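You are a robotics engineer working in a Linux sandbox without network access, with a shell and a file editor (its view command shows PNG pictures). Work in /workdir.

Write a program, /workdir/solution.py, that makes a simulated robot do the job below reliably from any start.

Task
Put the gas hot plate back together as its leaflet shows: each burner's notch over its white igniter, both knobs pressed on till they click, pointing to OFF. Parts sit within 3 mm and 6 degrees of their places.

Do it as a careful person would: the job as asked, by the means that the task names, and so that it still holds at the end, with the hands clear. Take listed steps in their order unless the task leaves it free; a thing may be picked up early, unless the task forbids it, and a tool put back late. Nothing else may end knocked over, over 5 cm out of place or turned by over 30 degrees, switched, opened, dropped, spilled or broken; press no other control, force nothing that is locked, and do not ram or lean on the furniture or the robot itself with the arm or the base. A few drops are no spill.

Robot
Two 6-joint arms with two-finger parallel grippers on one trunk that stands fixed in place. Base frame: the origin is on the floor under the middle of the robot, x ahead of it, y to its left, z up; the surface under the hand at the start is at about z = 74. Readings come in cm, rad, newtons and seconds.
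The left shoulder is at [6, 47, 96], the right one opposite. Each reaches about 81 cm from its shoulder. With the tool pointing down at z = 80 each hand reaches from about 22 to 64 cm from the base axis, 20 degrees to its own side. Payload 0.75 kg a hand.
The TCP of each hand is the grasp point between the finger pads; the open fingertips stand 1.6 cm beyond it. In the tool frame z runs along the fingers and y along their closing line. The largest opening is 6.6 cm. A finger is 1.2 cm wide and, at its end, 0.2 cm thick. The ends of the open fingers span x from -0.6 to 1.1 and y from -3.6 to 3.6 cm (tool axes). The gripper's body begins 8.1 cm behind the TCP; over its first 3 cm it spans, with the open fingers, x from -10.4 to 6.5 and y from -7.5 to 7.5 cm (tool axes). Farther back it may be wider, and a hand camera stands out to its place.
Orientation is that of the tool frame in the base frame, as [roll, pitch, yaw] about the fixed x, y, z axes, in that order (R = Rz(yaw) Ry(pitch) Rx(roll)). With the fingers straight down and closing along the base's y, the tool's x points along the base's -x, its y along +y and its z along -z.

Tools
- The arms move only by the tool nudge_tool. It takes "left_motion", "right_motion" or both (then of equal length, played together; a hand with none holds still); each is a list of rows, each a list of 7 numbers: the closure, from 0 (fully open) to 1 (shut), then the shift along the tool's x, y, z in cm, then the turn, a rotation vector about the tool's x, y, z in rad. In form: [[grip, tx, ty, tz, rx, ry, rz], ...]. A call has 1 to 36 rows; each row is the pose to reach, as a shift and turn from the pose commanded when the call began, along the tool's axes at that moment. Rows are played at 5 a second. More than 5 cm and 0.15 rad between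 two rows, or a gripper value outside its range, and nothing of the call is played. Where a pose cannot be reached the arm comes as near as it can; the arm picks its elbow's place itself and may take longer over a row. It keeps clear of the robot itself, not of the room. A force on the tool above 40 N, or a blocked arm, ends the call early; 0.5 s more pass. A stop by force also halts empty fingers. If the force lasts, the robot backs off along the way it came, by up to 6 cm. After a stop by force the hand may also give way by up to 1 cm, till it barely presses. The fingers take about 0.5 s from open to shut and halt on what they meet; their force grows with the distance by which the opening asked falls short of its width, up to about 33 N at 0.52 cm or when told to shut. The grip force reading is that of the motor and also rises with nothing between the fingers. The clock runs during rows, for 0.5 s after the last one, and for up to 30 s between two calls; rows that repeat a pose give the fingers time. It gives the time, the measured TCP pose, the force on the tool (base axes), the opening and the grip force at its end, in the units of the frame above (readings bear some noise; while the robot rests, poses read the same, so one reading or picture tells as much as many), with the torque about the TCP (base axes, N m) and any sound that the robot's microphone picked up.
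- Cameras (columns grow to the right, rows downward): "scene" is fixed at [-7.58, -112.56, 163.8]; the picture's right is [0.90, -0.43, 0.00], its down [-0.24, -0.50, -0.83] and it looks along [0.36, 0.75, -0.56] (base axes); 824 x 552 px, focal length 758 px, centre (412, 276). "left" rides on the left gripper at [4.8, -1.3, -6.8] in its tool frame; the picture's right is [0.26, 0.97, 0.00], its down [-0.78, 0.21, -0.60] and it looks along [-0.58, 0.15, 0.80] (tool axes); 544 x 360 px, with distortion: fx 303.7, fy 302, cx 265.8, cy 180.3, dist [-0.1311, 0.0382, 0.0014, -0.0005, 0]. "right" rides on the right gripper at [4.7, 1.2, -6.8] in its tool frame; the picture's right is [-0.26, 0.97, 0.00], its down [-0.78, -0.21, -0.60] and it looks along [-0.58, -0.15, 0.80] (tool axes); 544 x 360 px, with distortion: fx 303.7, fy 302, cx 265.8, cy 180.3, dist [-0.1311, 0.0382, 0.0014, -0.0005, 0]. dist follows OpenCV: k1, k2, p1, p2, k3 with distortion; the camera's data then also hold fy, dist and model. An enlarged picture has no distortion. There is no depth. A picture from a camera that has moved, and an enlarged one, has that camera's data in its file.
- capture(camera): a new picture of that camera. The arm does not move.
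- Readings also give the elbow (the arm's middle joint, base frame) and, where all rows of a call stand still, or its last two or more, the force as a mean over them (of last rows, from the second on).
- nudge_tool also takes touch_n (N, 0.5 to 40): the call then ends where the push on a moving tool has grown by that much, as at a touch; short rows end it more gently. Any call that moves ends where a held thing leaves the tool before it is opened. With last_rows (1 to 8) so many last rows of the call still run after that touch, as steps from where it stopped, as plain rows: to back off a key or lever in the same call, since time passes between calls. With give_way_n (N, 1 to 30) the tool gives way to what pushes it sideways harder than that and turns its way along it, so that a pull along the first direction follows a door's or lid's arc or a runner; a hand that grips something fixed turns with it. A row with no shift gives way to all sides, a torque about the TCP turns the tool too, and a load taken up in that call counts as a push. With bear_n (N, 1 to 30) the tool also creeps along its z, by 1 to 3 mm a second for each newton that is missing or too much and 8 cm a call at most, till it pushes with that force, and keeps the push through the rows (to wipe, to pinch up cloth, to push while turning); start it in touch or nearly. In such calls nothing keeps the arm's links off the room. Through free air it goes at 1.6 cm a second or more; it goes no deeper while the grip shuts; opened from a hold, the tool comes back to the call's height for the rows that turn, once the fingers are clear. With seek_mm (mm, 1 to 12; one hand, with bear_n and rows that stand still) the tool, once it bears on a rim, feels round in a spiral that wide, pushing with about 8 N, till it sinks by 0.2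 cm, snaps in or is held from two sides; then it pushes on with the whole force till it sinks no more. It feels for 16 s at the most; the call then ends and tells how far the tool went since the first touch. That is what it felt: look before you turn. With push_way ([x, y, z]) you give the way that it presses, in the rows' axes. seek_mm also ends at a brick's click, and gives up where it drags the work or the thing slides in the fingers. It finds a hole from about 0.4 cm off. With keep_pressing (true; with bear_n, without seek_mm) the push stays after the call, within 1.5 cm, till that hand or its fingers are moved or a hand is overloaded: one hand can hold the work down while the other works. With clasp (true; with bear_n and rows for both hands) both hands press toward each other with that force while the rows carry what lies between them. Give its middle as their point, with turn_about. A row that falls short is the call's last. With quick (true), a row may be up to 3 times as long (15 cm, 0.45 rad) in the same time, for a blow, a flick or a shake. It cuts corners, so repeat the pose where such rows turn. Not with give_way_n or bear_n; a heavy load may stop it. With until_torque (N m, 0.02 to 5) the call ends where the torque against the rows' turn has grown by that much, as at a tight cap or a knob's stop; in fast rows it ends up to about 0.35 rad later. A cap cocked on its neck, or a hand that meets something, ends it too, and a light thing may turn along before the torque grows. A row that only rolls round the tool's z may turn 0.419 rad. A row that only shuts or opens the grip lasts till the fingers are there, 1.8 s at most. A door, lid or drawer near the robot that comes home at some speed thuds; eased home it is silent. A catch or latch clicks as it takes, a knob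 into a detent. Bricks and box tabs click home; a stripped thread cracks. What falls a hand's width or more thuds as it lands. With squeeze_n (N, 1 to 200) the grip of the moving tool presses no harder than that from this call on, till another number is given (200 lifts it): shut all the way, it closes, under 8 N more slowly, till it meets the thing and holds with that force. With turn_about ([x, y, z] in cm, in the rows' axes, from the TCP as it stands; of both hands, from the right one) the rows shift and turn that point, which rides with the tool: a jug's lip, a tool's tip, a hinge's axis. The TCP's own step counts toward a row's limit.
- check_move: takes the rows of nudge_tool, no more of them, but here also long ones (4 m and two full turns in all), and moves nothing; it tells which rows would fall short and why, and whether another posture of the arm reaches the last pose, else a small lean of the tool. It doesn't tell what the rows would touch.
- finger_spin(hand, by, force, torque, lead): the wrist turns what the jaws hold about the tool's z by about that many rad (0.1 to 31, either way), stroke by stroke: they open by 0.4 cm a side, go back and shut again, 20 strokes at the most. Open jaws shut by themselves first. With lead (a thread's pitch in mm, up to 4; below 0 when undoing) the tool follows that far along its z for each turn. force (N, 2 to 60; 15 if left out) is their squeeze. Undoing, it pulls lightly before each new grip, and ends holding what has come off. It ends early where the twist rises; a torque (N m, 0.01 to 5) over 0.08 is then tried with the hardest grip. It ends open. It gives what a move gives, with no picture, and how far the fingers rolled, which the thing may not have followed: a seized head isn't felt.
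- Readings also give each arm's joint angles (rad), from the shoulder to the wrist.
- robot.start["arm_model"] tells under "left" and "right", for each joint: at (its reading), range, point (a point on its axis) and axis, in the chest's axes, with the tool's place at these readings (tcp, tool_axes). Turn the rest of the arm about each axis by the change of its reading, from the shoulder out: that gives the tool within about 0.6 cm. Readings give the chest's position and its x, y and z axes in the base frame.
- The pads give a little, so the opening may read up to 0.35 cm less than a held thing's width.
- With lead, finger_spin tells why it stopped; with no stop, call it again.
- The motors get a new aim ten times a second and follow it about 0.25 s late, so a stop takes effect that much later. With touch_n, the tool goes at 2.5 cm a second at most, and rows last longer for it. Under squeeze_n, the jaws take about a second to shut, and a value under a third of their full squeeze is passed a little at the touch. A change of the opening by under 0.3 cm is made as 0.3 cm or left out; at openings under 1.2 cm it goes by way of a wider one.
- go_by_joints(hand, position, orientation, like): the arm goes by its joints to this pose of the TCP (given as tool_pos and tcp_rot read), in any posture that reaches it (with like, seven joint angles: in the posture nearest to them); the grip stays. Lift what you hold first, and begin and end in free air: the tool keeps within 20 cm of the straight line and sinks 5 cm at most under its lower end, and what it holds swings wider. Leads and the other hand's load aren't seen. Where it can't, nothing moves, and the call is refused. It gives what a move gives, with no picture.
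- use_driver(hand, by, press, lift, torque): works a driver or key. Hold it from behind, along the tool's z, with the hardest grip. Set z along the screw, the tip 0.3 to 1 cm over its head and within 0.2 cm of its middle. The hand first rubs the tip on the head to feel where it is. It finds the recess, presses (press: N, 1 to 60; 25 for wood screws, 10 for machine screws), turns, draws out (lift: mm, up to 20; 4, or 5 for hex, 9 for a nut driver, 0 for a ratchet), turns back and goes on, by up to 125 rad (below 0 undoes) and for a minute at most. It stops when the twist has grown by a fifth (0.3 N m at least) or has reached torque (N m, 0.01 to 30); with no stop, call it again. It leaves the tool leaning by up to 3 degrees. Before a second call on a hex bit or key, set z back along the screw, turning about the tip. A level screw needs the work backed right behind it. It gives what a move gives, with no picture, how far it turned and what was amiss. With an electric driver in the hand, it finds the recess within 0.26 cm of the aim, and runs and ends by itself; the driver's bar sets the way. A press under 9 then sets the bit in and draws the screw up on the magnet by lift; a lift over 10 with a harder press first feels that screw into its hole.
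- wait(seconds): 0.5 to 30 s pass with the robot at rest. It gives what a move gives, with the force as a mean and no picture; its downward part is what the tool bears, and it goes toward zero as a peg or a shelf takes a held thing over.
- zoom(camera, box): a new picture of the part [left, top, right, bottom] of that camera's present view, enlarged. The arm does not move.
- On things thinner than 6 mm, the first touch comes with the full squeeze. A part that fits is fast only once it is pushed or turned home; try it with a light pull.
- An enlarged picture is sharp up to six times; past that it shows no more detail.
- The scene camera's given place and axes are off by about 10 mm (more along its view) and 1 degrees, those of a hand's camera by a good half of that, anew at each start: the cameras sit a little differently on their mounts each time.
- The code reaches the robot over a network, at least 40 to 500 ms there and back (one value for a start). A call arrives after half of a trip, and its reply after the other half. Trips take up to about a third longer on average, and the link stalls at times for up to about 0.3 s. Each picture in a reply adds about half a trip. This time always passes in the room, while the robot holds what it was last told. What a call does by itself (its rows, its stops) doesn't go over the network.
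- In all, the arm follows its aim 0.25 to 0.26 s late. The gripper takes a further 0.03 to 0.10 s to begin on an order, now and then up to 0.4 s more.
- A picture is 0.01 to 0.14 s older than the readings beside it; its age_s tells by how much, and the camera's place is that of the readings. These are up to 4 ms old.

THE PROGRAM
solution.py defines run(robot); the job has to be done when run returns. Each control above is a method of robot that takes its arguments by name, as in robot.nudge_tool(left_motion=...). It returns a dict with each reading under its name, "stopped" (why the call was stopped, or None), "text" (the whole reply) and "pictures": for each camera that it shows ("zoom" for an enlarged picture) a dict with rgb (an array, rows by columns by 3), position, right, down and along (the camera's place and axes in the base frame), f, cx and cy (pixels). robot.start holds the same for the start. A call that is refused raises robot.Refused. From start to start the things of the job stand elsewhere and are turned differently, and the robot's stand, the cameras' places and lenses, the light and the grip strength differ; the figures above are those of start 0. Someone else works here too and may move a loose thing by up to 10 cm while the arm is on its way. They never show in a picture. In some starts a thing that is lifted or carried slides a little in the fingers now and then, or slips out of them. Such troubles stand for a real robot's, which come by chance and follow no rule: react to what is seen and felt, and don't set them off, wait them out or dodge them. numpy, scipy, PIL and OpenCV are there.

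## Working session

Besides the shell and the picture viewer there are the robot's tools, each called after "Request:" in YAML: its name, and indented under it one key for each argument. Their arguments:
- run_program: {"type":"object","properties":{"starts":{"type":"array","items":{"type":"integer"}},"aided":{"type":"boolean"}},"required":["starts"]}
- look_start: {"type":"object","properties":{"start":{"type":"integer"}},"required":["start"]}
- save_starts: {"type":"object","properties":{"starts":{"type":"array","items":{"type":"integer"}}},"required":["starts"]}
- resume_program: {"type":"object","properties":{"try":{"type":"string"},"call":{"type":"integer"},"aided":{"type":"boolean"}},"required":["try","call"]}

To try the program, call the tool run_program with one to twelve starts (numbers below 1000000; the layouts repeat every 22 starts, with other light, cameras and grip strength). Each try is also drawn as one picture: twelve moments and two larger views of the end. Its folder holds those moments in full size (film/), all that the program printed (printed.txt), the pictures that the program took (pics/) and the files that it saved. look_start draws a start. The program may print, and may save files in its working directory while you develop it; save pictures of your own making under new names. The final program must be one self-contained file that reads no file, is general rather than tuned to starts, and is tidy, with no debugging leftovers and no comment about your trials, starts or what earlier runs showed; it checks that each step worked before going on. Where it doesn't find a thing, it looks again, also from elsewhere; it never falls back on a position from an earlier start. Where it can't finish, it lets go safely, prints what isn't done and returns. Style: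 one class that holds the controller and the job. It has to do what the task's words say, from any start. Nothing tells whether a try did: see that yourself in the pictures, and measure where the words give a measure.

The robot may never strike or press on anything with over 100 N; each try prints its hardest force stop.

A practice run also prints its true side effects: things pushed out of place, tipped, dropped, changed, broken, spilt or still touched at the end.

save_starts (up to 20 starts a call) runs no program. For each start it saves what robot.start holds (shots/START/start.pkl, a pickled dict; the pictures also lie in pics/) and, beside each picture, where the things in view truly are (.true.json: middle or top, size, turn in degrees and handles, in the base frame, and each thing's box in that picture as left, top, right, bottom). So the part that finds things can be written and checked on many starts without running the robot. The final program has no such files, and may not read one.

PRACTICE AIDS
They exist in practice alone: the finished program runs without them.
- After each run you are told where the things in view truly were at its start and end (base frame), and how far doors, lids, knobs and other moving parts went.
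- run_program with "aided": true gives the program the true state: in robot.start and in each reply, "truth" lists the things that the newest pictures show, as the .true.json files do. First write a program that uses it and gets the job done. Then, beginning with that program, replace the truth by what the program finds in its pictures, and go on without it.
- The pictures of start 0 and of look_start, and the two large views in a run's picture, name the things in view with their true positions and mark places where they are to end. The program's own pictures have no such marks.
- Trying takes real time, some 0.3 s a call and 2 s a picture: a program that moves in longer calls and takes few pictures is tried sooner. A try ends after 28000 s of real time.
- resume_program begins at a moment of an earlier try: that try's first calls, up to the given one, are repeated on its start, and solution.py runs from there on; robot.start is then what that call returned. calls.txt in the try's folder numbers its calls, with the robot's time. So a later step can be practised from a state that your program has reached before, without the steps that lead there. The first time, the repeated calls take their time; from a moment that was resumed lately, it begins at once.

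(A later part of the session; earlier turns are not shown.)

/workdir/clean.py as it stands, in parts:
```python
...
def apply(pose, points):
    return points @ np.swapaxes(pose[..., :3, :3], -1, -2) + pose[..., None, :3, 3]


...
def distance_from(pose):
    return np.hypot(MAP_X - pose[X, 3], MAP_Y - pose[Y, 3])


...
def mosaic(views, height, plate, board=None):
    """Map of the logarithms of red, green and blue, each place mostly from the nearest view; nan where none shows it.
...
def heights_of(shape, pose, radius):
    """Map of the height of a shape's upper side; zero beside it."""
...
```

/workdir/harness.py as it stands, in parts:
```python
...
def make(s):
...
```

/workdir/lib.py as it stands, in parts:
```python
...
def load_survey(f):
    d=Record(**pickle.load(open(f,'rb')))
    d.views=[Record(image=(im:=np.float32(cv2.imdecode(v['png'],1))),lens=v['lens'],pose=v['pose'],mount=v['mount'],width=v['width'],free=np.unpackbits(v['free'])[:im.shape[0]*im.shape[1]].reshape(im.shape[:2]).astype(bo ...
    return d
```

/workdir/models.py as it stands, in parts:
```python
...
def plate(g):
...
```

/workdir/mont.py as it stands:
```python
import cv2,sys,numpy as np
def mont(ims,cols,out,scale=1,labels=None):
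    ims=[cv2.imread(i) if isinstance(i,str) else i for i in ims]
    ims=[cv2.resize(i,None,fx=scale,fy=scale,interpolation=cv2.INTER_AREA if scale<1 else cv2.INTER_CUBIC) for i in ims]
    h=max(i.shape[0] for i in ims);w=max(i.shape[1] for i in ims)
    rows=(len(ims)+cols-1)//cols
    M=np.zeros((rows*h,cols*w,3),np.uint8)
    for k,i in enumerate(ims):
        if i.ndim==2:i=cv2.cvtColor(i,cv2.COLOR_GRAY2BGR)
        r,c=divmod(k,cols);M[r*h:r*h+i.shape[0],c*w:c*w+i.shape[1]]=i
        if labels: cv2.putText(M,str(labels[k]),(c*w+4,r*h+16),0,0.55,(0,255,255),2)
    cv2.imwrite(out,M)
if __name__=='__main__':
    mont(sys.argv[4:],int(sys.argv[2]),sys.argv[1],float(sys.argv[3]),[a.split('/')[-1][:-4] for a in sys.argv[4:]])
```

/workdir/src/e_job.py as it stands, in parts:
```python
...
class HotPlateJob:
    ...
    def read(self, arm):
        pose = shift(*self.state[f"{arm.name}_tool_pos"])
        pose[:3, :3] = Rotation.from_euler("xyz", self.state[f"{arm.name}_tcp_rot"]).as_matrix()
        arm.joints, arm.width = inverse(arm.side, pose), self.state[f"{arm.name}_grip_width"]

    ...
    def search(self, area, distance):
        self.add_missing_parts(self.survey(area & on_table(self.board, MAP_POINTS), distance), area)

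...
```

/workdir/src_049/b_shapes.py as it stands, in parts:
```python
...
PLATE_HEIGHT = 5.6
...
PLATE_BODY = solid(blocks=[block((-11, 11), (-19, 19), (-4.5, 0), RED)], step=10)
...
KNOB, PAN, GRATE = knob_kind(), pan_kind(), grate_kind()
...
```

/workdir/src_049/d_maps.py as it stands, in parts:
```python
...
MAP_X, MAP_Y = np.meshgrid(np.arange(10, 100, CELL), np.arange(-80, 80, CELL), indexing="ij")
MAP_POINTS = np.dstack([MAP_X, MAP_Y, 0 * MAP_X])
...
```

```bash
cd /workdir; cat s2.py; echo ------; cat s3.py; echo -----; cat s4.py; echo ----; cat lib.py; echo ----; cat lg.sh; cat tr.sh; nproc
```

```text
exec(open('harness.py').read())
exec(open('lib.py').read().split('from mont import mont')[1])
for f in sys.argv[1:]:
    d=load_survey(f); t0=time.time(); s=int(re.search(r'start(\d+)',f)[1]); truth=truth_of(s)
    job=make(s); true=job.parts; job.plate=d.plate; job.parts=[Record(kind=KINDS[n],pose=p) for n,p in d.parts]; n0=len(job.parts)
    job.board=find_board(d.views,d.plate) if not d.parts else d.board
    L=[]; log=lambda *a:L.append(a); job.look_from_above=lambda *a:[]; job.dump_survey=lambda v:0
    KD=KINDS; KINDS=tuple(k for k in (GRATE,PAN,LARGE_BURNER,SMALL_BURNER,LARGE_CAP,SMALL_CAP,KNOB))
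    job.add_missing_parts(d.views,job.around_board()); KINDS=KD
    out=[]
    for p,l in zip(job.parts[n0:],[l for l in L if "found" in l[0]]):
        t=min((t for t in true if t.kind is p.kind),key=lambda t:norm((t.pose-p.pose)[:3,3])); e=inv(t.pose)@p.pose
        out.append(f"{''.join(w[0] for w in p.kind.name.split())}{l[0].split()[-1][1:]} d{norm(middle_of(t)-middle_of(p)):.1f}"+(f"t{tilt_of(e)/DEG:.0f}" if tilt_of(e)>5*DEG else '')+(f"y{yaw_of(e)/DEG:.0f}" if p.kind.turns==1 and abs(yaw_of(e))>10*DEG else ''))
    print(f[5:],len(job.parts),' | '.join(out),[(l[1],l[2].round().tolist()) for l in L if 'closer' in l[0]],f'{time.time()-t0:.0f}s',flush=True)
------
exec(open('harness.py').read())
exec(open('lib.py').read().split('from mont import mont')[1])
from mont import mont
d=load_survey(sys.argv[1]); s=int(re.search(r'start(\d+)',sys.argv[1])[1])
job=make(s); job.plate=d.plate; job.board=d.board; job.parts=[Record(kind=KINDS[n],pose=p) for n,p in d.parts]
print([(n,p[:3,3].round(0).tolist()) for n,p in d.parts]); print(d.plate[:3,3], d.board[:3,3])
kind=KINDS[sys.argv[2]]
log=print
col=mosaic(d.views,job.ground()+0.65*kind.height,job.plate,job.board)
sp=job.spots_in(d.views,job.around_board(8),kind,4)
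print([(s[:3,3].round(1).tolist(),round(yaw_of(s)/DEG)) for k,s in sp])
im=np.uint8(255*(np.clip(np.exp(np.nan_to_num(col))-8,0,255)/255)**0.7)[::-1,::-1,::-1]
im=cv2.resize(im,None,fx=1.6,fy=1.6)
vs=[cv2.resize(draw(v,[]),None,fx=0.6,fy=0.6) for v in d.views]
while len(vs)%3: vs.append(0*vs[0])
m=np.vstack([np.hstack(vs[i:i+3]) for i in range(0,len(vs),3)])
W=max(m.shape[1],im.shape[1]); pad=lambda a:np.pad(a,((0,0),(0,W-a.shape[1]),(0,0)))
cv2.imwrite('v/a.png',np.vstack([pad(im[150:]),pad(m)]))
-----
exec(open('harness.py').read())
exec(open('lib.py').read().split('from mont import mont')[1])
ims=[]
for f in sys.argv[2:]:
    d=load_survey(f); s=int(re.search(r'start(\d+)',f)[1])
    job=make(s); job.plate=d.plate; job.board=d.board; job.parts=[Record(kind=KINDS[n],pose=p) for n,p in d.parts]
    kind=KINDS[sys.argv[1]]
    col=mosaic(d.views,job.plate[Z,3]+0.65*kind.height,job.plate,job.board)
    area=job.ground()>job.plate[Z,3]-1
    for name,ev in (('max',-col.max(-1)),('red',-col[...,0])):
      for least in (0.4,0.3,0.2,0.15):
        print(name,least,[(s[:2,3].round(1).tolist(),round(yaw_of(s)/DEG)) for s in best_matches(ev,kind.shape,kind.material,DEG*np.arange(0,90,4),least,area)][:5])
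    im=np.uint8(255*(np.clip(np.exp(np.nan_to_num(col))-8,0,255)/255)**0.7)[::-1,::-1,::-1]
    ims.append(cv2.resize(im[80:230,200:440],None,fx=2,fy=2))
cv2.imwrite('v/a.png',np.hstack(ims))
----
import glob
exec(''.join(open(f).read() for f in sorted(glob.glob('/workdir/src/[a-d]_*.py'))))
import pickle,json,time
from mont import mont
np.set_printoptions(precision=2,suppress=True,linewidth=170)
def mklens(p): return Record(focal=np.array([p['f'],p.get('fy',p['f'])]),centre=np.array([p['cx'],p['cy']])-0.5,distortion=np.array(p.get('dist',np.zeros(5)),float))
def readT(r,h):
    T=shift(*r[h+'_tool_pos']);T[:3,:3]=Rotation.from_euler('xyz',r[h+'_tcp_rot']).as_matrix();return T
def draw(view,items,scale=1,others=()):
    im=cv2.resize((255*(np.float32(view.image)[...,::-1]/255.)**0.7).astype(np.uint8),None,fx=scale,fy=scale,interpolation=cv2.INTER_CUBIC)
    im[~cv2.resize(view.free.astype(np.uint8),im.shape[1::-1],interpolation=0).astype(bool),0]//=2
    for k,(shape,pose) in enumerate(items):
        e=outline(shape,pose,view,[it for j,it in enumerate(items) if j!=k]+list(others))
        if len(e.points):
          for p in (pixels_of(view,apply(pose,e.points))+0.5)*scale-0.5: cv2.circle(im,tuple(np.round(p*16).astype(int)),10,[(0,255,0),(255,255,0),(255,0,255)][k%3],-1,cv2.LINE_AA,4)
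    return im
KINDS={k.name:k for k,_ in STEPS}
def load_fit(f):
    d=Record(**pickle.load(open(f,'rb'))); d.kind=KINDS[d.kind]
    d.near=[(PLATE if n=='plate' else KINDS[n].shape,p) for n,p in d.near]
    vs=[]
    for v in d.views:
        im=np.float32(cv2.imdecode(v['png'],1))
        vs.append(Record(image=im,lens=v['lens'],pose=v['pose'],mount=v['mount'],width=v['width'],free=np.unpackbits(v['free'])[:im.shape[0]*im.shape[1]].reshape(im.shape[:2]).astype(bool)))
    d.views=vs; return d
def load_survey(f):
    d=Record(**pickle.load(open(f,'rb')))
    d.views=[Record(image=(im:=np.float32(cv2.imdecode(v['png'],1))),lens=v['lens'],pose=v['pose'],mount=v['mount'],width=v['width'],free=np.unpackbits(v['free'])[:im.shape[0]*im.shape[1]].reshape(im.shape[:2]).astype(bool)) for v in d.views]
    return d
----
#!/bin/bash
# lg.sh run step [exclude] [lines]: compact log of the n-th step (1-based)
awk -v s=$2 '/^==/{n++} n==s' runs/$1/log.txt | grep -v "${3:-plate view}" | sed 's/ err \[.*//; s/; the commanded pose is now the measured one//; s/(the readings are from after the stop)//; s/the force on the tool passed its limit at//; s/\[ */[/g' | awk '{$1=$1};1' | cut -c1-130 | sed -n "${4:-1,400}p" | paste -sd'|'
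#!/bin/bash
for d in "$@"; do echo -n "$(basename $d): "; grep -E "^==|TROUBLE|SURVEY|NOT IN|not seated|STOP|FOLLOW" $d/log.txt 2>/dev/null | awk '/^==/{n++; next} /SURVEY/{printf "S%d ", n; next} /STOP/{printf "!%d ", n; next} /NOT IN/{printf "N%d ", n; next} /not seated/{printf "r%d ", n; next} {sub(/ *TROUBLE /,""); sub(/the /,""); printf "[%d %s] ", n, substr($0,1,40)}'; echo; done | cut -c1-600
2
```

```bash
cd /workdir; cat src/a_geometry.py src/c_vision.py
```

```text
"""Puts the gas hot plate together: knobs, drip pans, burners, caps and grates.

Lengths are in cm and angles in rad; poses are 4 x 4 matrices. Things are measured by fitting
the outlines of simple solid models to the pictures of the hand cameras.
"""
import pickle, sys #DBG
import re
from contextlib import suppress
from itertools import product
from types import SimpleNamespace as Record

import cv2
import numpy as np
from numpy.linalg import inv, norm
from scipy.ndimage import gaussian_filter1d, maximum_filter1d
from scipy.optimize import least_squares
from scipy.spatial.transform import Rotation

X, Y, Z = range(3)
DEG = np.pi / 180
UP = np.array([0.0, 0.0, 1.0])


# ---------------------------------------------------------------- poses

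def turn(axis, angle):
    """Rotation(s) about a coordinate axis."""
    angle = np.asarray(angle, float)
    i, j = (axis + 1) % 3, (axis + 2) % 3
    pose = np.zeros(angle.shape + (4, 4))
    pose[..., axis, axis] = pose[..., 3, 3] = 1
    pose[..., i, i] = pose[..., j, j] = np.cos(angle)
    pose[..., j, i], pose[..., i, j] = np.sin(angle), -np.sin(angle)
    return pose


def shift(x, y, z):
    """Translation(s)."""
    offset = np.stack(np.broadcast_arrays(x, y, z), -1)
    pose = np.tile(np.eye(4), offset.shape[:-1] + (1, 1))
    pose[..., :3, 3] = offset
    return pose


def from_vector(vector):
    """Pose from a translation followed by a rotation vector."""
    pose = shift(*vector[:3])
    pose[:3, :3] = Rotation.from_rotvec(vector[3:]).as_matrix()
    return pose


def to_vector(pose):
    return np.concatenate([pose[..., :3, 3], Rotation.from_matrix(pose[..., :3, :3]).as_rotvec()], -1)


def apply(pose, points):
    return points @ np.swapaxes(pose[..., :3, :3], -1, -2) + pose[..., None, :3, 3]


def unit(vectors):
    return vectors / (norm(vectors, axis=-1, keepdims=True) + 1e-12)


def tilt_of(pose):
    return np.arccos(np.clip(pose[2, 2], -1, 1))


def yaw_of(pose):
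    return np.arctan2(pose[1, 0] - pose[0, 1], pose[0, 0] + pose[1, 1])


def laid_level(pose):
    """A nearly level pose made quite level, whichever way up it is."""
    level = from_vector([0, 0, 0, *np.cross(pose[:3, Z], UP * np.sign(pose[Z, Z]))]) @ pose
    level[:3, 3] = pose[:3, 3]
    return level


def grid(*axes):
    """All combinations of the given values, as one flat array for each axis."""
    return [a.ravel() for a in np.meshgrid(*axes, indexing="ij")]


def ring(radius, z, count):
    angle = (np.arange(count) + 0.5) * 2 * np.pi / count
    return np.c_[radius * np.cos(angle), radius * np.sin(angle), np.full(count, z)]


# ---------------------------------------------------------------- the robot's build

LEFT, RIGHT = -1, 1
UPPER_ARM, ELBOW_SET, FOREARM, HAND = np.hypot(30, 6), np.arctan2(6, 30), 30.0, 20.0
JOINT_LOW = np.array([-3.054, -1.815, ELBOW_SET, -3.054, 0.0, -3.054])
JOINT_HIGH = np.array([3.054, 1.221, 2.6, 3.054, 2.199, 3.054])
FULL_OPENING = 6.59
PAD_X, TIP_Z = 0.4, 1.6
SAG, FRICTION = DEG * np.array([[0, 1.6, 0.7, 0, -0.3, 0], [0.15, 1.2, 0.35, 0.2, 0.1, 0.2]])
HEAVY_SAG = DEG * np.array([0, 0.9, 0.2, 0, 0, 0])
LIFTING_LEVER = 45.6
PLATFORM_X, PLATFORM_Z = 19.0, 85.5
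MOUNT = {LEFT: from_vector([4.77, -1.27, -6.83, -0.544, -0.419, 1.265]),
         RIGHT: from_vector([4.77, 1.27, -6.83, -0.449, -0.582, 1.760])}


def shoulder(side):
    return np.array([6.0, -47.0 * side, 96.0])


def forward(side, joints):
    """Tool pose(s) for the six joint angles."""
    waist, lift, elbow, roll, pitch, spin = np.moveaxis(joints, -1, 0)
    return (shift(*shoulder(side)) @ turn(Z, side * waist) @ turn(Y, lift) @ shift(6, 0, 30)
            @ turn(Y, elbow) @ shift(0, 0, FOREARM)
            @ turn(Z, side * roll) @ turn(Y, pitch) @ turn(Z, side * spin) @ shift(0, 0, HAND))


def inverse(side, pose):
    """Joint angles for tool pose(s); out of reach, the elbow comes out straight."""
    wrist = pose[..., :3, 3] - HAND * pose[..., :3, 2] - shoulder(side)
    span = np.clip(norm(wrist, axis=-1), 5, UPPER_ARM + FOREARM - 1e-9)
    bend = np.pi - np.arccos((UPPER_ARM ** 2 + FOREARM ** 2 - span ** 2) / (2 * UPPER_ARM * FOREARM))
    waist = np.arctan2(wrist[..., 1], wrist[..., 0])
    lift = (np.arctan2(norm(wrist[..., :2], axis=-1), wrist[..., 2]) - ELBOW_SET
            - np.arctan2(FOREARM * np.sin(bend), UPPER_ARM + FOREARM * np.cos(bend)))
    rest = turn(Y, -(lift + bend + ELBOW_SET)) @ turn(Z, -waist) @ pose
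    return np.stack([side * waist, lift, bend + ELBOW_SET,
                     side * np.arctan2(rest[..., 1, 2], rest[..., 0, 2]),
                     np.arccos(np.clip(rest[..., 2, 2], -1, 1)),
                     side * np.arctan2(rest[..., 2, 1], -rest[..., 2, 0])], -1)


def strain(joints):
    """Cost of a posture: it grows near the joints' limits and is infinite too close to them."""
    room = np.minimum(joints - JOINT_LOW, JOINT_HIGH - joints) - [0.1, 0.06, 0.35, 0.1, 0.25, 0.07]
    cost = (np.exp(-np.abs(room) / [0.1, 0.1, 0.22, 0.1, 0.15, 0.06]) * [1, 2, 5, 1, 2, 1]).sum(-1)
    return np.where((room > 0).all(-1), cost, np.inf)


def too_far_to_lift(joints):
    """Whether the arm's weight lies so far out that the shoulder can hold a heavy part but not raise it."""
    _, lift, elbow, roll, pitch, _ = np.moveaxis(joints, -1, 0)
    upper_arm, forearm = np.sin(lift + ELBOW_SET), np.sin(lift + elbow)
    hand = forearm * np.cos(pitch) + np.cos(lift + elbow) * np.cos(roll) * np.sin(pitch)
    return UPPER_ARM * upper_arm + 0.62 * FOREARM * forearm + 0.29 * HAND * hand > LIFTING_LEVER


def hand_pose(heading, lean):
    """Fingers down and leaning toward the heading, which is also the camera's side."""
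    return turn(Z, heading) @ turn(Y, -np.asarray(lean)) @ turn(X, np.pi)


def finger_points(opening, sign, lengths):
    """Points on the four long edges of a finger, at these lengths behind its tip."""
    return np.array([[x + widening * back, sign * (opening / 2 + y + slope * back), 1.44 - back]
                     for back in lengths
                     for x, widening in ((0.913, 0.198), (-0.084, -0.353))
                     for y, slope in ((0.0, 0.096), (0.163, 0.442))])


def hand_hull(side, opening):
    """Points on the hand (tool frame) and the room to keep under each."""
    tips = [finger_points(opening, sign, [1.44 - TIP_Z, 0.7]) for sign in (1, -1)]
    body = [finger_points(opening, sign, [1.6, 2.6, 3.6, 4.6]) for sign in (1, -1)]
    body += [np.c_[tuple(grid(*block))] for block in (
        ([-2.5, 0, 2.6], np.outer([1, -1], opening / 2 + np.array([1, 2.5, 4])), [-3.5, -6]),
        ([-2.5, 2.5], np.linspace(-7.5, 7.5, 7), [-8.1, -11]),
        ([-3, 3], [-3, 3], [-15, -20]),
        ([3.5, 6.5], 1.3 * side + np.array([-2, 0, 2]), [-5.8, -9]),
        ([-5, -7.5], [-2.3, 0, 2.3], [-8.1]),
        ([-10.4], [-2.3, 0, 2.3], [-9.4]),
        ([-11.2], [-2.3, 0, 2.3], [-11.7]))]
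    tips, body = np.vstack(tips), np.vstack(body)
    return np.vstack([tips, body]), np.r_[np.full(len(tips), 0.05), np.full(len(body), 0.6)]


# ---------------------------------------------------------------- pictures

def project(lens, points):
    """Pixels of points given in the camera's frame."""
    x, y = np.moveaxis(points[..., :2] / np.maximum(points[..., 2:], 0.1), -1, 0)
    k1, k2, p1, p2, _ = lens.distortion
    r2 = np.minimum(x * x + y * y, 3)
    radial = 1 + k1 * r2 + k2 * r2 * r2
    return np.stack([x * radial + 2 * p1 * x * y + p2 * (r2 + 2 * x * x),
                     y * radial + p1 * (r2 + 2 * y * y) + 2 * p2 * x * y], -1) * lens.focal + lens.centre


def rays_through(lens, pixels):
    """Directions of pixels, in the camera's frame."""
    flat = ((pixels - lens.centre) / lens.focal).reshape(-1, 1, 2)
    flat = cv2.undistortPoints(flat, np.eye(3), lens.distortion)[:, 0]
    return np.c_[flat, np.ones(len(flat))]


def sample(image, pixels):
    pixels = pixels.astype(np.float32)
    return cv2.remap(image, pixels[..., 0], pixels[..., 1], cv2.INTER_LINEAR, borderMode=cv2.BORDER_REPLICATE)


def pixels_of(view, points):
    return project(view.lens, apply(inv(view.pose), points))


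def in_sight(view, points):
    """Whether points fall into the picture and not onto the robot's own fingers."""
    local = apply(inv(view.pose), points)
    column, row = np.moveaxis(np.round(project(view.lens, local)).astype(int), -1, 0)
    rows, columns = view.free.shape
    return view.free[np.clip(row, 0, rows - 1), np.clip(column, 0, columns - 1)] & (local[..., Z] > 2)


def free_of_fingers(size, lens, mount, opening):
    """Mask of the pixels that the fingers leave free, without the picture's border."""
    mask = np.pad(np.zeros((size[0] - 2, size[1] - 2), np.uint8), 1, constant_values=1)
    window = np.float32([[-1.2, -0.8], [1.2, -0.8], [1.2, 0.8], [-1.2, 0.8]])
    for sign in (1, -1):
        root = np.c_[tuple(grid([-2, 2.3], sign * (opening / 2 + np.array([1.1, 8])), [-3.4, -5.5]))]
        for points in (finger_points(opening, sign, [0, 7]), root):
            points = apply(inv(mount), points)
            hull = cv2.convexHull(np.float32(points[:, :2] / np.maximum(points[:, 2:], 0.2)))
            area, corners = cv2.intersectConvexConvex(hull, window)
            if area > 0:
                border = np.linspace(corners[:, 0], np.roll(corners[:, 0], -1, 0), 12, axis=1).reshape(-1, 2)
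                cv2.fillPoly(mask, [np.int32(np.round(project(lens, np.c_[border, np.ones(len(border))])))], 1)
    return cv2.dilate(mask, np.ones((9, 9), np.uint8)) == 0


def outline(shape, pose, view, others):
    """The shape's edge points that show in the view, with their normals and colour contrasts."""
    eye = (inv(pose) @ view.pose)[:3, 3]
    x, y, _, radius, low, high, _, _, rounding = shape.tubes[shape.tubes[:, 5] - shape.tubes[:, 4] > 0.3].T
    bearing = np.arctan2(eye[Y] - y, eye[X] - x)
    spread = np.arccos(np.minimum(radius / np.hypot(eye[X] - x, eye[Y] - y), 1))
    flanks = [np.c_[x + radius * np.cos(angle), y + radius * np.sin(angle), low + (high - low) * share,
                    np.tile([0, 0, 1], (len(x), 1)), rounding]
              for angle in (bearing + spread, bearing - spread) for share in (0.2, 0.4, 0.6, 0.8)]
    edges = np.vstack([shape.edges, *flanks])
    edges = edges[in_sight(view, apply(pose, edges[:, :3]))]
    points, normals = edges[:, :3], unit(np.cross(edges[:, 3:6], edges[:, :3] - eye))
    rays = np.vstack([points + 0.02 * normals, points - 0.02 * normals]) - eye
    depth, material = cast(shape, eye, rays)
    for other, other_pose in others:
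        other_depth, other_material = cast(other.hull, (inv(other_pose) @ view.pose)[:3, 3],
                                           rays @ (inv(other_pose) @ pose)[:3, :3].T)
        depth, material = np.minimum(depth, other_depth), np.where(other_depth < depth, other_material, material)
    depth, material = depth.reshape(2, -1), material.reshape(2, -1)
    mix = CONTRAST[material[0], material[1]]
    seen = mix.any(1) & (np.abs(depth.min(0) - 1) * norm(points - eye, axis=1) < 0.25)
    outward = normals * np.where(depth[0] > depth[1], 1, -1)[:, None]
    points = points + outward * edges[:, 6:]
    rays = (points + 0.02 * outward - eye)[seen]
    seen[seen] = (1 - cast(shape.hull, eye, rays)[0]) * norm(rays, axis=1) < 0.25 + 1.5 * edges[seen, 6]
    return Record(points=points[seen], normals=normals[seen], mix=mix[seen])


def edge_pixels(lens, pose, edges):
    """For a pose in the camera's frame: the edges' pixels and normals, and their slopes by that pose."""
    points, normals = apply(pose, edges.points), edges.normals @ pose[:3, :3].T
    pixels = project(lens, points)
    across = unit(project(lens, points + 0.01 * np.cross(normals, unit(points))) - pixels)[:, ::-1] * [-1, 1]
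    across *= np.sign(((project(lens, points + 0.01 * normals) - pixels) * across).sum(1))[:, None]
    slopes = np.stack([((project(lens, points + 1e-3 * pose[:3, axis]) - pixels) * across).sum(1) / 1e-3
                       for axis in (X, Y, Z)], 1)
    return pixels, across, np.c_[slopes, np.cross(edges.points, slopes)]


def find_edges(image, pixels, across, mix, reach):
    """Offset and strength of the likeliest edge across each pixel, within the reach."""
    steps = np.arange(-reach - 3, reach + 3.01, 0.5)
    lines = pixels[:, None] + steps[:, None] * across[:, None]
    colours = sum(sample(image, lines + k * across[:, None, ::-1] * [-1, 1]) for k in (-1, 0, 1)) / 3
    rise = 2 * gaussian_filter1d(np.einsum("nsc,nc->ns", colours, mix), 1.4, axis=1, order=1)
    before, here, after, steps = rise[:, 5:-7], rise[:, 6:-6], rise[:, 7:-5], steps[6:-6]
    merit = np.where((here > before) & (here >= after) & (here > 2), np.minimum(here, 25 + 0.2 * here), 0)
    best = np.arange(len(pixels)), (merit * np.exp(-(steps / reach) ** 2)).argmax(1)
    fine = (before - after)[best] / np.minimum((before - 2 * here + after)[best], -1e-6)
    return steps[best[1]] + 0.25 * np.clip(fine, -1, 1), np.where(merit[best] > 0, here[best], 0)


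def fit_edges(edges_in, pose, views, doubt, reaches, roughness=0.0):
    """Moves a pose until its edges lie on those in the views.

    doubt holds the standard deviations of the pose at the outset, reaches the search widths (cm)
    of the rounds. The result's score is the share of the edge points that were found.
    """
    prior, guess = np.diag(1 / np.square(doubt)), pose
    for number, reach in enumerate(reaches):
        if number % 2 == 0:
            outlines = [(view, edges_in(view, pose)) for view in views]
        rows = []
        for view, edges in outlines:
            if len(edges.points):
                local = inv(view.pose) @ pose
                scale = view.lens.focal[0] / np.median(apply(local, edges.points)[:, Z])
                width = np.clip((reach + roughness) * scale, 2, 40)
                pixels, across, slopes = edge_pixels(view.lens, local, edges)
                offset, strength = find_edges(view.image, pixels, across, edges.mix, width)
                rows.append(np.c_[slopes, offset, strength, np.tile([width, scale], (len(offset), 1))])
        if sum(map(len, rows)) < 12:
            return Record(pose=guess, score=0.0, count=0, total=0, certainty=0 * prior)
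        slopes, (offset, strength, width, scale) = np.vstack(rows)[:, :6], np.vstack(rows)[:, 6:].T
        step, home = np.zeros(6), to_vector(inv(pose) @ guess)
        for narrowing in 0.7 ** np.arange(6):
            spread = np.maximum(0.4 * width * narrowing, np.maximum(0.35, (0.015 + 1.5 * roughness) * scale))
            weight = 0.15 * np.minimum(strength / 15, 1) / (spread + (offset - slopes @ step) ** 2 / spread) ** 2
            certainty = (slopes.T * weight) @ slopes
            step = np.linalg.solve(certainty + prior, (slopes.T * weight) @ offset + prior @ home)
        pose = pose @ from_vector(step)
    found = (np.abs(offset - slopes @ step) < np.maximum(0.9, (0.045 + roughness) * scale)) & (strength > 3)
    return Record(pose=pose, score=found.mean(), count=found.sum(), total=len(found), certainty=certainty)


WIDE, NARROW = (0.8, 0.6, 0.4, 0.25, 0.15, 0.1, 0.08, 0.08), (0.3, 0.2, 0.12, 0.08, 0.08, 0.08)


def fit(shape, pose, views, doubt, reaches=NARROW, others=(), pivot=np.eye(4)):
    """Fits a shape among others; the doubt holds at the pivot, a frame fixed to the shape."""
    def edges_in(view, at):
        edges = outline(shape, at @ inv(pivot), view, others)
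        return Record(points=apply(inv(pivot), edges.points), normals=edges.normals @ pivot[:3, :3], mix=edges.mix)

    found = fit_edges(edges_in, pose @ pivot, views, doubt, reaches, shape.roughness)
    found.pose = found.pose @ inv(pivot)
    return found


def slide_onto_edges(shape, pose, view, reach):
    """The pose swung about the camera, by up to reach pixels, to where its outline matches best."""
    edges = outline(shape, pose, view, ())
    if len(edges.points) < 12:
        return pose
    pixels, across, _ = edge_pixels(view.lens, inv(view.pose) @ pose, edges)
    blurred = cv2.GaussianBlur(view.image, (0, 0), 2)
    slopes = np.dstack([cv2.Sobel(blurred, -1, 1, 0), cv2.Sobel(blurred, -1, 0, 1)]) / 8 * view.free[..., None]
    slopes = np.pad(slopes, ((reach + 40,) * 2, (reach + 40,) * 2, (0, 0)))
    some = slice(None, None, len(pixels) // 250 + 1)
    mixes = np.c_[edges.mix * across[:, :1], edges.mix * across[:, 1:]][some]
    middle, span, tries = pixels.mean(0), 2 * reach + 1, []
    for angle in (0, -0.035, 0.035):
        corners = np.round((pixels[some] - middle) @ turn(Z, angle)[:2, :2].T + middle).astype(int) + 40
        match = sum(np.clip(slopes[y:y + span:2, x:x + span:2] @ mix, 0, 5) for (x, y), mix in zip(corners, mixes))
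        row, column = np.unravel_index(match.argmax(), match.shape)
        tries.append((match.max(), angle, 2 * column - reach, 2 * row - reach))
    _, angle, *moved = max(tries)
    old, new = unit(rays_through(view.lens, np.array([middle, middle + moved])))
    swing = from_vector([0, 0, 0, *angle * new]) @ from_vector([0, 0, 0, *np.cross(old, new)])
    return view.pose @ swing @ inv(view.pose) @ pose


def fit_mount(side, lens, image):
    """The camera's pose on the hand, from a picture of its own wide open fingers."""
    mount, lines = MOUNT[side], []
    for sign in (1, -1):
        tip, back = finger_points(FULL_OPENING - 0.017, sign, [0, 1]).reshape(2, 4, 3)
        for start, run, count in ((tip[0], tip[2] - tip[0], 10), (tip[1], 2.6 * (back[1] - tip[1]), 16),
                                  (tip[2], 3.6 * (back[2] - tip[2]), 16), (tip[0], tip[1] - tip[0], 2)):
            points = start + np.linspace(0, 1, count + 2)[1:-1, None] * run
            normals = unit(np.cross(run, points - mount[:3, 3]))
            outward = np.sign(((points - [0.2, sign * (FULL_OPENING / 2 + 0.3), 0]) * normals).sum(1))
            lines.append(np.c_[points, normals * outward[:, None]])
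    lines = np.vstack(lines)
    edges = Record(points=lines[:, :3], normals=lines[:, 3:], mix=np.tile([0.45, 0.35, 0.2], (len(lines), 1)))
    _, across, _ = edge_pixels(lens, inv(mount), edges)
    light = cv2.GaussianBlur(np.log(image @ np.float32(edges.mix[0]) + 10), (0, 0), 2)
    slopes = np.dstack([cv2.Sobel(light, -1, 1, 0), cv2.Sobel(light, -1, 0, 1)]) / 8
    moves = np.c_[tuple(grid(np.linspace(-1.4, 1.4, 36), np.linspace(-1.4, 1.4, 36), np.linspace(-1.8, 1.8, 25)))]
    pixels = project(lens, apply(inv(mount), edges.points) - moves[:, None])
    match = np.clip((sample(slopes, pixels) * across).sum(-1), -0.02, 0.06).sum(1)
    view = Record(image=image, lens=lens, pose=mount @ shift(*moves[match.argmax()]))
    hand = fit_edges(lambda *_: edges, np.eye(4), [view], [0.4] * 3 + [0.007] * 3, (0.2, 0.15, 0.1, 0.06, 0.06))
    return inv(hand.pose) @ view.pose, hand.score


def face_mark(kind, pose, views, span=np.pi):
    """A knob's or burner's pose, turned within the span so that x points at its mark or notch: its last block."""
    angles = np.arange(-span, span, DEG / 2)
    inner, outer, _, half, z = kind.shape.blocks[-1, :5]
    along, across = np.linspace(inner + 0.12, outer - 0.3, 6), np.linspace(-0.7, 0.7, 6) * half
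    lines = [(np.c_[along, np.full(6, sign * half)], [0, sign * 0.06]) for sign in (1, -1)]
    lines.append((np.c_[np.full(6, inner), across], [-0.07, 0]))
    merit, lines_seen = 0, 0
    for line, step in lines:
        points = apply(pose @ turn(Z, angles), np.c_[np.vstack([line + step, line - step]), np.full(12, z)])
        total, seen = 0, 0
        for view in views:
            colours = np.log(sample(view.image, pixels_of(view, points)) + 20)
            visible = in_sight(view, points).reshape(-1, 2, 6, 1).all(1)
            change = (visible * (colours[:, :6] - colours[:, 6:])).sum(1) / np.maximum(visible.sum(1), 2)
            total, seen = total + np.sqrt(norm(change, axis=1)), seen + visible.any((1, 2))
        merit, lines_seen = merit + total / np.maximum(seen, 1), lines_seen + (seen > 0)
    merit = gaussian_filter1d(merit / np.maximum(lines_seen, 2), 2, mode="wrap")
    return pose @ turn(Z, angles[merit.argmax()])


def face_up(kind, pose, views):
    """A cap's or burner's pose, turned over if need be: one of its faces has a step all round, the other is plain."""
    upright, overturned = sorted([pose, pose @ shift(0, 0, 2 * kind.waist) @ turn(X, np.pi)], key=tilt_of)
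    view = max(views, key=lambda view: unit((inv(upright) @ view.pose)[:3, 3])[Z])
    radii = kind.step.radius + np.arange(-0.4, 0.4, 0.02)
    points = apply(upright, ring(1, 0, 48)[:, None] * radii[:, None] + kind.step.z * UP)
    points = points[in_sight(view, points).all(1)]
    if tilt_of(upright) > FALLEN or len(points) < 12:
        return pose
    light = np.log(sample(cv2.GaussianBlur(view.image.mean(2), (0, 0), 1), pixels_of(view, points)) + 15)
    steps = np.abs(gaussian_filter1d(light, 1.5) - gaussian_filter1d(light, 4.5))[:, 6:-6].max(1)
    log("      step", np.percentile(steps, 60).round(3)) #DBG
    return upright if (np.percentile(steps, 60) > 0.04) == kind.step.on_top else overturned
```

```bash
cd /workdir; cat > s5.py <<'EOF'
exec(open('harness.py').read())
exec(open('lib.py').read().split('from mont import mont')[1])
for f in sys.argv[1:]:
    d=load_survey(f); s=int(re.search(r'start(\d+)',f)[1]); job=make(s)
    level=d.plate[Z,3]-PLATE_HEIGHT
    out=[]
    for side in (-1,1):
        vs=[v for v in d.views if np.sign(v.mount[1,3])==side]
        if not vs: out.append('none'); continue
        col=mosaic(vs,level,d.plate); w=col[...,0]-col[...,2]; dist=distance_from(d.plate)
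        a=w[(dist>20)&(dist<32)&(np.abs(MAP_X-d.plate[X,3]+6)<14)]
        loc=np.abs(apply(inv(d.plate),MAP_POINTS))
        b=w[(dist<25)&(MAP_X<d.plate[X,3]+6)&(heights_of(PLATE_BODY,d.plate,23)==0)]
        pans=[]
        for p in job.parts:
            if p.kind is PAN:
                c=mosaic(vs,level+0.5,d.plate); r=distance_from(p.pose); x=(c[...,0]-c[...,2])[(r>3.5)&(r<PAN.radius-0.3)]
                if np.isfinite(x).mean()>0.5: pans.append(round(float(np.nanmedian(x)-np.nanmedian(b)),2))
        out.append(f"{len(vs)} far {np.nanmedian(a):.2f} near {np.nanmedian(b):.2f} n{np.isfinite(b).sum()} pans {pans}")
    print(f[5:18],' | '.join(out),flush=True)
EOF
python s5.py runs/049*/survey1.pkl runs/047*/survey1.pkl 2>&1 | grep -v Warn
```

```text
049_start66/s 5 far 0.48 near 0.49 n2785 pans [-0.32] | 6 far 0.22 near 0.23 n8708 pans [-0.37, -0.33]
049_start67/s 4 far 0.46 near 0.47 n3727 pans [-0.32] | 7 far 0.42 near 0.43 n8900 pans [-0.39, -0.35]
049_start68/s 6 far 0.42 near 0.42 n6981 pans [-0.32] | 6 far 0.47 near 0.46 n8342 pans [-0.33]
049_start69/s 4 far 0.43 near 0.44 n2405 pans [-0.27] | 8 far 0.37 near 0.38 n8785 pans [-0.35, -0.33]
049_start70/s 6 far 0.41 near 0.44 n7814 pans [-0.31] | 6 far 0.38 near 0.39 n5956 pans [-0.34]
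049_start71/s 6 far 0.51 near 0.51 n5587 pans [-0.33] | 6 far 0.51 near 0.51 n6224 pans [-0.34]
049_start72/s 4 far 0.49 near 0.50 n5856 pans [-0.29] | 7 far 0.47 near 0.48 n8770 pans [-0.34]
049_start73/s 5 far 0.48 near 0.48 n2413 pans [-0.33] | 7 far 0.44 near 0.46 n8842 pans [-0.36, -0.34]
049_start74/s 6 far 0.47 near 0.47 n8428 pans [-0.33] | 6 far 0.46 near 0.45 n5104 pans [-0.37]
049_start75/s 5 far 0.46 near 0.48 n2393 pans [-0.4] | 6 far 0.45 near 0.47 n8732 pans [-0.34]
049_start84/s 4 far 0.42 near 0.43 n2655 pans [-0.29] | 8 far 0.43 near 0.45 n8625 pans [-0.33, -0.33]
049_start87/s 8 far 0.41 near 0.42 n9011 pans [-0.31, -0.32] | 4 far 0.37 near 0.37 n1954 pans [-0.33]
047_start44/s 6 far 0.52 near 0.54 n7965 pans [-0.37] | 6 far 0.48 near 0.50 n4979 pans [-0.35]
047_start47/s 5 far 0.36 near 0.37 n8413 pans [-0.25] | 7 far 0.41 near 0.42 n5266 pans [-0.34]
047_start48/s 7 far 0.41 near 0.41 n7022 pans [-0.34] | 5 far 0.45 near 0.46 n4984 pans [-0.34]
047_start49/s 7 far 0.36 near 0.37 n8676 pans [-0.36, -0.34] | 5 far 0.47 near 0.46 n4168 pans [-0.36]
047_start52/s 4 far 0.51 near 0.52 n2693 pans [-0.35] | 8 far 0.50 near 0.50 n8938 pans [-0.34, -0.36]
047_start53/s 6 far 0.43 near 0.44 n8274 pans [-0.34] | 6 far 0.37 near 0.37 n7895 pans [-0.39, -0.31]
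047_start54/s 6 far 0.49 near 0.50 n5317 pans [-0.34] | 6 far 0.52 near 0.52 n8549 pans [-0.37, -0.3]
047_start55/s 5 far 0.44 near 0.45 n2735 pans [-0.33] | 7 far 0.50 near 0.51 n8715 pans [-0.31, -0.35]
047_start56/s 4 far 0.44 near 0.44 n2597 pans [-0.37] | 7 far 0.45 near 0.45 n8869 pans [-0.35]
047_start59/s 5 far 0.47 near 0.49 n2709 pans [-0.34] | 7 far 0.52 near 0.51 n8536 pans [-0.34, -0.34]
047_start61/s 9 far 0.41 near 0.40 n9050 pans [-0.28, -0.33] | 2 far 0.42 near 0.42 n2438 pans [-0.32]
047_start63/s 8 far 0.32 near 0.33 n8761 pans [-0.3, -0.39] | 4 far 0.45 near 0.47 n2351 pans [-0.36]
```

```bash
cd /workdir; grep -n -E "^==|TROUBLE|settle|STOP|plan|lay at" runs/049_start67/log.txt | sed -n 1,75p | cut -c1-170
```

```text
35:== knob 9.5 710.8
38:   plan cost 8.6 right w1.2 lean 16 [ 51.649 -44.675] [inf inf inf inf]
41:      settle 0 miss 0.14 h 0.20 err [ 0.15  0.02  0.44 -0.36 -0.33  0.2 ]
48:      settle 0 miss 0.21 h 0.25 err [-0.03  0.05  0.47  0.12 -0.36 -0.09]
54:   plan cost 5.0 right w1.2 lean 43 None [inf inf  5. inf]
57:      settle 0 miss 0.32 h 0.31 err [ 0.06  0.01  0.68 -0.29 -0.39 -0.12]
59:      settle 1 miss 0.14 h 0.10 err [ 0.18  0.16 -0.13  0.34  0.11 -0.32]
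73:      settle 0 miss 0.10 h 0.02 err [ 0.04 -0.18  0.47 -0.12 -0.39 -0.01]
77:      settle 1 miss 0.16 h -0.15 err [ 0.13 -0.14  0.12 -0.23 -0.24 -0.13]
81:      settle 2 miss 0.02 h 0.05 err [ 0.03 -0.09  0.39 -0.33 -0.28  0.17]
98:== knob -9.5 961.2
101:   plan cost 0.7 right w1.2 lean 13 None [inf inf 0.7 inf]
104:      settle 0 miss 0.41 h 3.07 err [ 0.37  3.64  0.33 -0.89 -2.14  0.13]
106:      settle 1 miss 0.14 h 1.29 err [-0.01  1.67 -0.19 -0.15 -0.62 -0.05]
108:      settle 2 miss 0.33 h 1.34 err [-0.    1.65  0.05 -0.08 -0.37  0.  ]
110:      settle 3 miss 0.46 h 1.32 err [-0.04  1.61  0.01 -0.43 -0.06  0.13]
112:      settle 4 miss 0.39 h 1.33 err [ 0.01  1.74 -0.16 -0.03  0.09  0.02]
114:      settle 5 miss 0.45 h 1.41 err [ 0.06  1.71  0.12  0.13 -0.24 -0.2 ]
116:      settle 6 miss 0.50 h 1.44 err [-0.04  1.68  0.22  0.12 -0.19 -0.01]
118:      settle 7 miss 0.39 h 1.36 err [-0.02  1.84 -0.26 -0.13  0.07  0.21]
120:      settle 8 miss 0.49 h 1.43 err [-0.08  1.84  0.    0.09  0.02 -0.14]
122:      settle 9 miss 0.45 h 1.39 err [-0.06  1.8  -0.08  0.07  0.15 -0.17]
123:   TROUBLE the right hand could not be lined up
126:   plan cost 1.3 right w1.2 lean -8 None [inf inf 1.3 inf]
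129:      settle 0 miss 0.47 h 3.19 err [ 0.21  3.73  0.39 -0.9  -2.18  0.27]
131:      settle 1 miss 0.27 h 1.38 err [ 0.08  1.9  -0.35 -0.07 -0.12 -0.08]
133:      settle 2 miss 0.34 h 1.54 err [ 0.02  1.97 -0.03 -0.01 -0.5  -0.09]
135:      settle 3 miss 0.36 h 1.46 err [-0.06  1.83 -0.03 -0.08 -0.07 -0.08]
137:      settle 4 miss 0.54 h 1.50 err [ 0.07  1.94 -0.12 -0.1   0.06 -0.03]
139:      settle 5 miss 0.48 h 1.48 err [-0.05  1.88 -0.02  0.04  0.04 -0.01]
141:      settle 6 miss 0.45 h 1.56 err [-0.04  1.89  0.04  0.14 -0.21 -0.04]
143:      settle 7 miss 0.48 h 1.51 err [ 0.17  1.85 -0.04 -0.44 -0.06  0.41]
145:      settle 8 miss 0.48 h 1.48 err [-0.07  2.02 -0.21  0.2   0.36 -0.27]
147:      settle 9 miss 0.60 h 1.56 err [-0.01  1.65  0.45 -0.31 -0.45  0.36]
148:   TROUBLE the right hand could not be lined up
151:   plan cost 6.4 right w1.2 lean 40 None [inf inf 6.4 inf]
154:      settle 0 miss 0.41 h 3.15 err [ 0.37  3.69 -0.19 -0.85 -1.86 -0.6 ]
156:      settle 1 miss 0.29 h 1.42 err [ 0.04  1.74 -0.08 -0.27 -0.49  0.21]
158:      settle 2 miss 0.35 h 1.36 err [-0.07  1.68  0.01 -0.11 -0.28 -0.09]
160:      settle 3 miss 0.38 h 1.25 err [ 0.05  1.7  -0.19 -0.09  0.04  0.15]
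162:      settle 4 miss 0.37 h 1.37 err [-0.09  1.75  0.09  0.13 -0.34 -0.21]
164:      settle 5 miss 0.40 h 1.33 err [-0.01  1.8  -0.23 -0.02  0.15 -0.02]
166:      settle 6 miss 0.42 h 1.36 err [-0.12  1.87 -0.22 -0.06  0.16  0.02]
168:      settle 7 miss 0.48 h 1.38 err [-0.05  1.6   0.36  0.25 -0.33 -0.21]
170:      settle 8 miss 0.39 h 1.32 err [ 0.04  1.78 -0.12 -0.09  0.04 -0.09]
172:      settle 9 miss 0.50 h 1.31 err [-0.    1.55  0.21  0.03 -0.16 -0.05]
173:   TROUBLE the right hand could not be lined up
176:   plan cost 7.0 right w3.4 lean 10 [ 51.605 -47.175] [inf inf 8.2 inf]
179:      settle 0 miss 0.37 h 2.95 err [ 0.13  3.56  0.09 -0.68 -1.65  0.03]
181:      settle 1 miss 0.34 h 1.50 err [-0.06  1.69  0.07 -0.48 -0.73  0.04]
183:      settle 2 miss 0.34 h 1.42 err [ 0.19  1.82 -0.23 -0.37 -0.03  0.19]
185:      settle 3 miss 0.40 h 1.36 err [ 0.07  1.77 -0.16 -0.12 -0.02  0.45]
187:      settle 4 miss 0.47 h 1.43 err [ 0.11  1.65  0.2  -0.16 -0.24  0.06]
189:      settle 5 miss 0.44 h 1.44 err [ 0.03  1.65  0.2   0.08 -0.39 -0.12]
191:      settle 6 miss 0.41 h 1.40 err [-0.02  1.68  0.04  0.01 -0.21  0.07]
193:      settle 7 miss 0.49 h 1.35 err [-0.01  1.78 -0.18 -0.11  0.28  0.01]
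195:      settle 8 miss 0.48 h 1.46 err [ 0.04  1.8   0.04 -0.25  0.04  0.2 ]
197:      settle 9 miss 0.51 h 1.42 err [-0.03  1.68  0.13  0.02 -0.12 -0.12]
198:   TROUBLE the right hand could not be lined up
201:   plan cost 7.6 right w3.4 lean -5 [ 51.649 -44.675] [inf inf 8.2 inf]
204:      settle 0 miss 0.40 h 3.11 err [ 0.25  3.75  0.21 -1.09 -1.95  0.34]
206:      settle 1 miss 0.14 h 1.15 err [-0.06  1.51 -0.16 -0.17 -0.63  0.07]
208:      settle 2 miss 0.42 h 1.44 err [-0.11  1.84 -0.09  0.01 -0.19 -0.11]
210:      settle 3 miss 0.41 h 1.50 err [ 0.    2.   -0.23 -0.08  0.07  0.08]
212:      settle 4 miss 0.51 h 1.49 err [ 0.06  1.74  0.29 -0.12 -0.32  0.13]
214:      settle 5 miss 0.54 h 1.52 err [-0.07  1.83  0.1   0.04 -0.1  -0.01]
216:      settle 6 miss 0.48 h 1.47 err [-0.03  1.73  0.13 -0.22 -0.24  0.29]
218:      settle 7 miss 0.50 h 1.43 err [-0.02  1.91 -0.16  0.19  0.2  -0.15]
220:      settle 8 miss 0.46 h 1.50 err [ 0.03  1.85 -0.04  0.01 -0.04 -0.04]
222:      settle 9 miss 0.53 h 1.52 err [ 0.14  1.92  0.02  0.03 -0.05 -0.07]
223:   TROUBLE the right hand could not be lined up
226:   plan cost 7.7 right w1.2 lean 28 [ 51.736 -39.676] [inf inf 8.2 inf]
229:      settle 0 miss 0.43 h 3.15 err [ 0.22  3.98  0.05 -0.66 -1.49  0.67]
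231:      settle 1 miss 0.39 h 1.60 err [-0.05  1.87  0.15 -0.18 -0.58  0.28]
233:      settle 2 miss 0.30 h 1.43 err [ 0.08  1.94 -0.09 -0.41 -0.28  0.32]
```

```bash
cd /workdir; sed -n 78,104p runs/049_start67/log.txt | cut -c1-200; awk '$2>900 || $3>900' runs/049_start67/calls.txt | head -3; grep -n "" runs/049_start67/calls.txt | sed -n 150,200p | cut -c1-220
```

```text
      [fit15] knob 0.97 56 n1 [53.23 -0.84 83.1 ] tilt 0.2 yaw -0.9
      held width 1.08 [ 0.198 -0.002 -0.038  0.    -0.     0.   ]
      plate 0.97 113 [-0.01   0.018  0.018  0.001 -0.    -0.001]
      settle 2 miss 0.02 h 0.05 err [ 0.03 -0.09  0.39 -0.33 -0.28  0.17]
      lower 0.05 [-0.03 -0.03  0.08] [-6.3, -9.6, 4.8]
      lower -0.15 [-0.    0.02  0.08] [-2.6, -3.0, 5.8]
      lower -0.35 [0.03 0.04 0.08] [1.3, 2.4, 7.2]
      lower -0.55 [0.04 0.04 0.07] [-5.0, -5.2, 7.8]
      press -0.85 [0.06 0.04 0.06] [-4.0, -2.1, 10.6]
      press -1.15 [0.07 0.05 0.05] [-7.3, -5.9, 13.2]
      press -1.45 [0.08 0.07 0.03] [-10.5, -8.8, 15.8]
      press -1.75 [0.08 0.07 0.01] [-7.3, -2.7, 18.0]
      press -2.05 [ 0.1   0.08 -0.  ] [-11.6, -7.3, 21.5]
      press -2.35 [ 0.12  0.1  -0.02] [-17.7, -16.5, 22.4]
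      press -2.65 [ 0.13  0.1  -0.03] [-21.9, -19.8, 23.7]
      heard: snap
      press -2.95 [ 0.07  0.05 -0.09] [0.0, 3.4, 2.1]
      plate 0.95 350 [-0.083  0.026 -0.045 -0.    -0.     0.004]
      [fit16] knob 0.95 79 n1 [53.22 -0.9  81.11] tilt 0.4 yaw -0.6
      seat error [ 0.   -0.02 -0.02] tilt 0.4 yaw 0.1
== knob -9.5 961.2
      [fit17] knob 0.95 173 n1 [ 51.78 -44.55  75.14] tilt 0.9 yaw 88.2
      [fit18] knob 0.99 189 n1 [ 51.76 -44.52  75.1 ] tilt 0.0 yaw 88.3
   plan cost 0.7 right w1.2 lean 13 None [inf inf 0.7 inf]
      [fit19] knob 1.00 80 n1 [ 51.75 -44.5   75.19] tilt 0.0 yaw 89.0
      [fit20] knob 1.00 81 n1 [ 51.79 -44.53  75.26] tilt 0.0 yaw 89.0
      settle 0 miss 0.41 h 3.07 err [ 0.37  3.64  0.33 -0.89 -2.14  0.13]
1 6.8 s nudge_tool
2 13.8 s nudge_tool
3 20.5 s nudge_tool
150:150 614.1 s nudge_tool
151:151 617.9 s nudge_tool
152:152 619.5 s nudge_tool
153:153 626.8 s nudge_tool
154:154 633.7 s nudge_tool
155:155 640.3 s nudge_tool
156:156 641.9 s nudge_tool
157:157 642.4 s capture
158:158 650.0 s nudge_tool
159:159 652.0 s nudge_tool
160:160 653.8 s nudge_tool
161:161 654.2 s capture
162:162 661.9 s nudge_tool
163:163 663.7 s nudge_tool
164:164 665.3 s nudge_tool
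165:165 665.7 s capture
166:166 673.4 s nudge_tool
167:167 680.4 s nudge_tool
168:168 687.3 s nudge_tool
169:169 688.7 s nudge_tool
170:170 690.3 s nudge_tool
171:171 697.5 s nudge_tool
172:172 704.5 s nudge_tool
173:173 709.1 s nudge_tool
174:174 710.8 s nudge_tool
175:175 711.3 s capture
176:176 748.4 s nudge_tool
177:177 755.4 s nudge_tool
178:178 759.8 s nudge_tool
179:179 761.3 s nudge_tool
180:180 768.5 s nudge_tool
181:181 775.5 s nudge_tool
182:182 781.9 s nudge_tool
183:183 783.5 s nudge_tool
184:184 784.0 s zoom
185:185 791.4 s nudge_tool
186:186 793.2 s nudge_tool
187:187 794.8 s nudge_tool
188:188 795.2 s zoom
189:189 802.6 s nudge_tool
190:190 804.4 s nudge_tool
191:191 804.9 s zoom
192:192 809.4 s nudge_tool
193:193 809.9 s zoom
194:194 812.0 s nudge_tool
195:195 815.2 s nudge_tool
196:196 816.4 s nudge_tool
197:197 818.2 s nudge_tool
198:198 820.8 s nudge_tool
199:199 821.2 s capture
200:200 828.7 s nudge_tool
```

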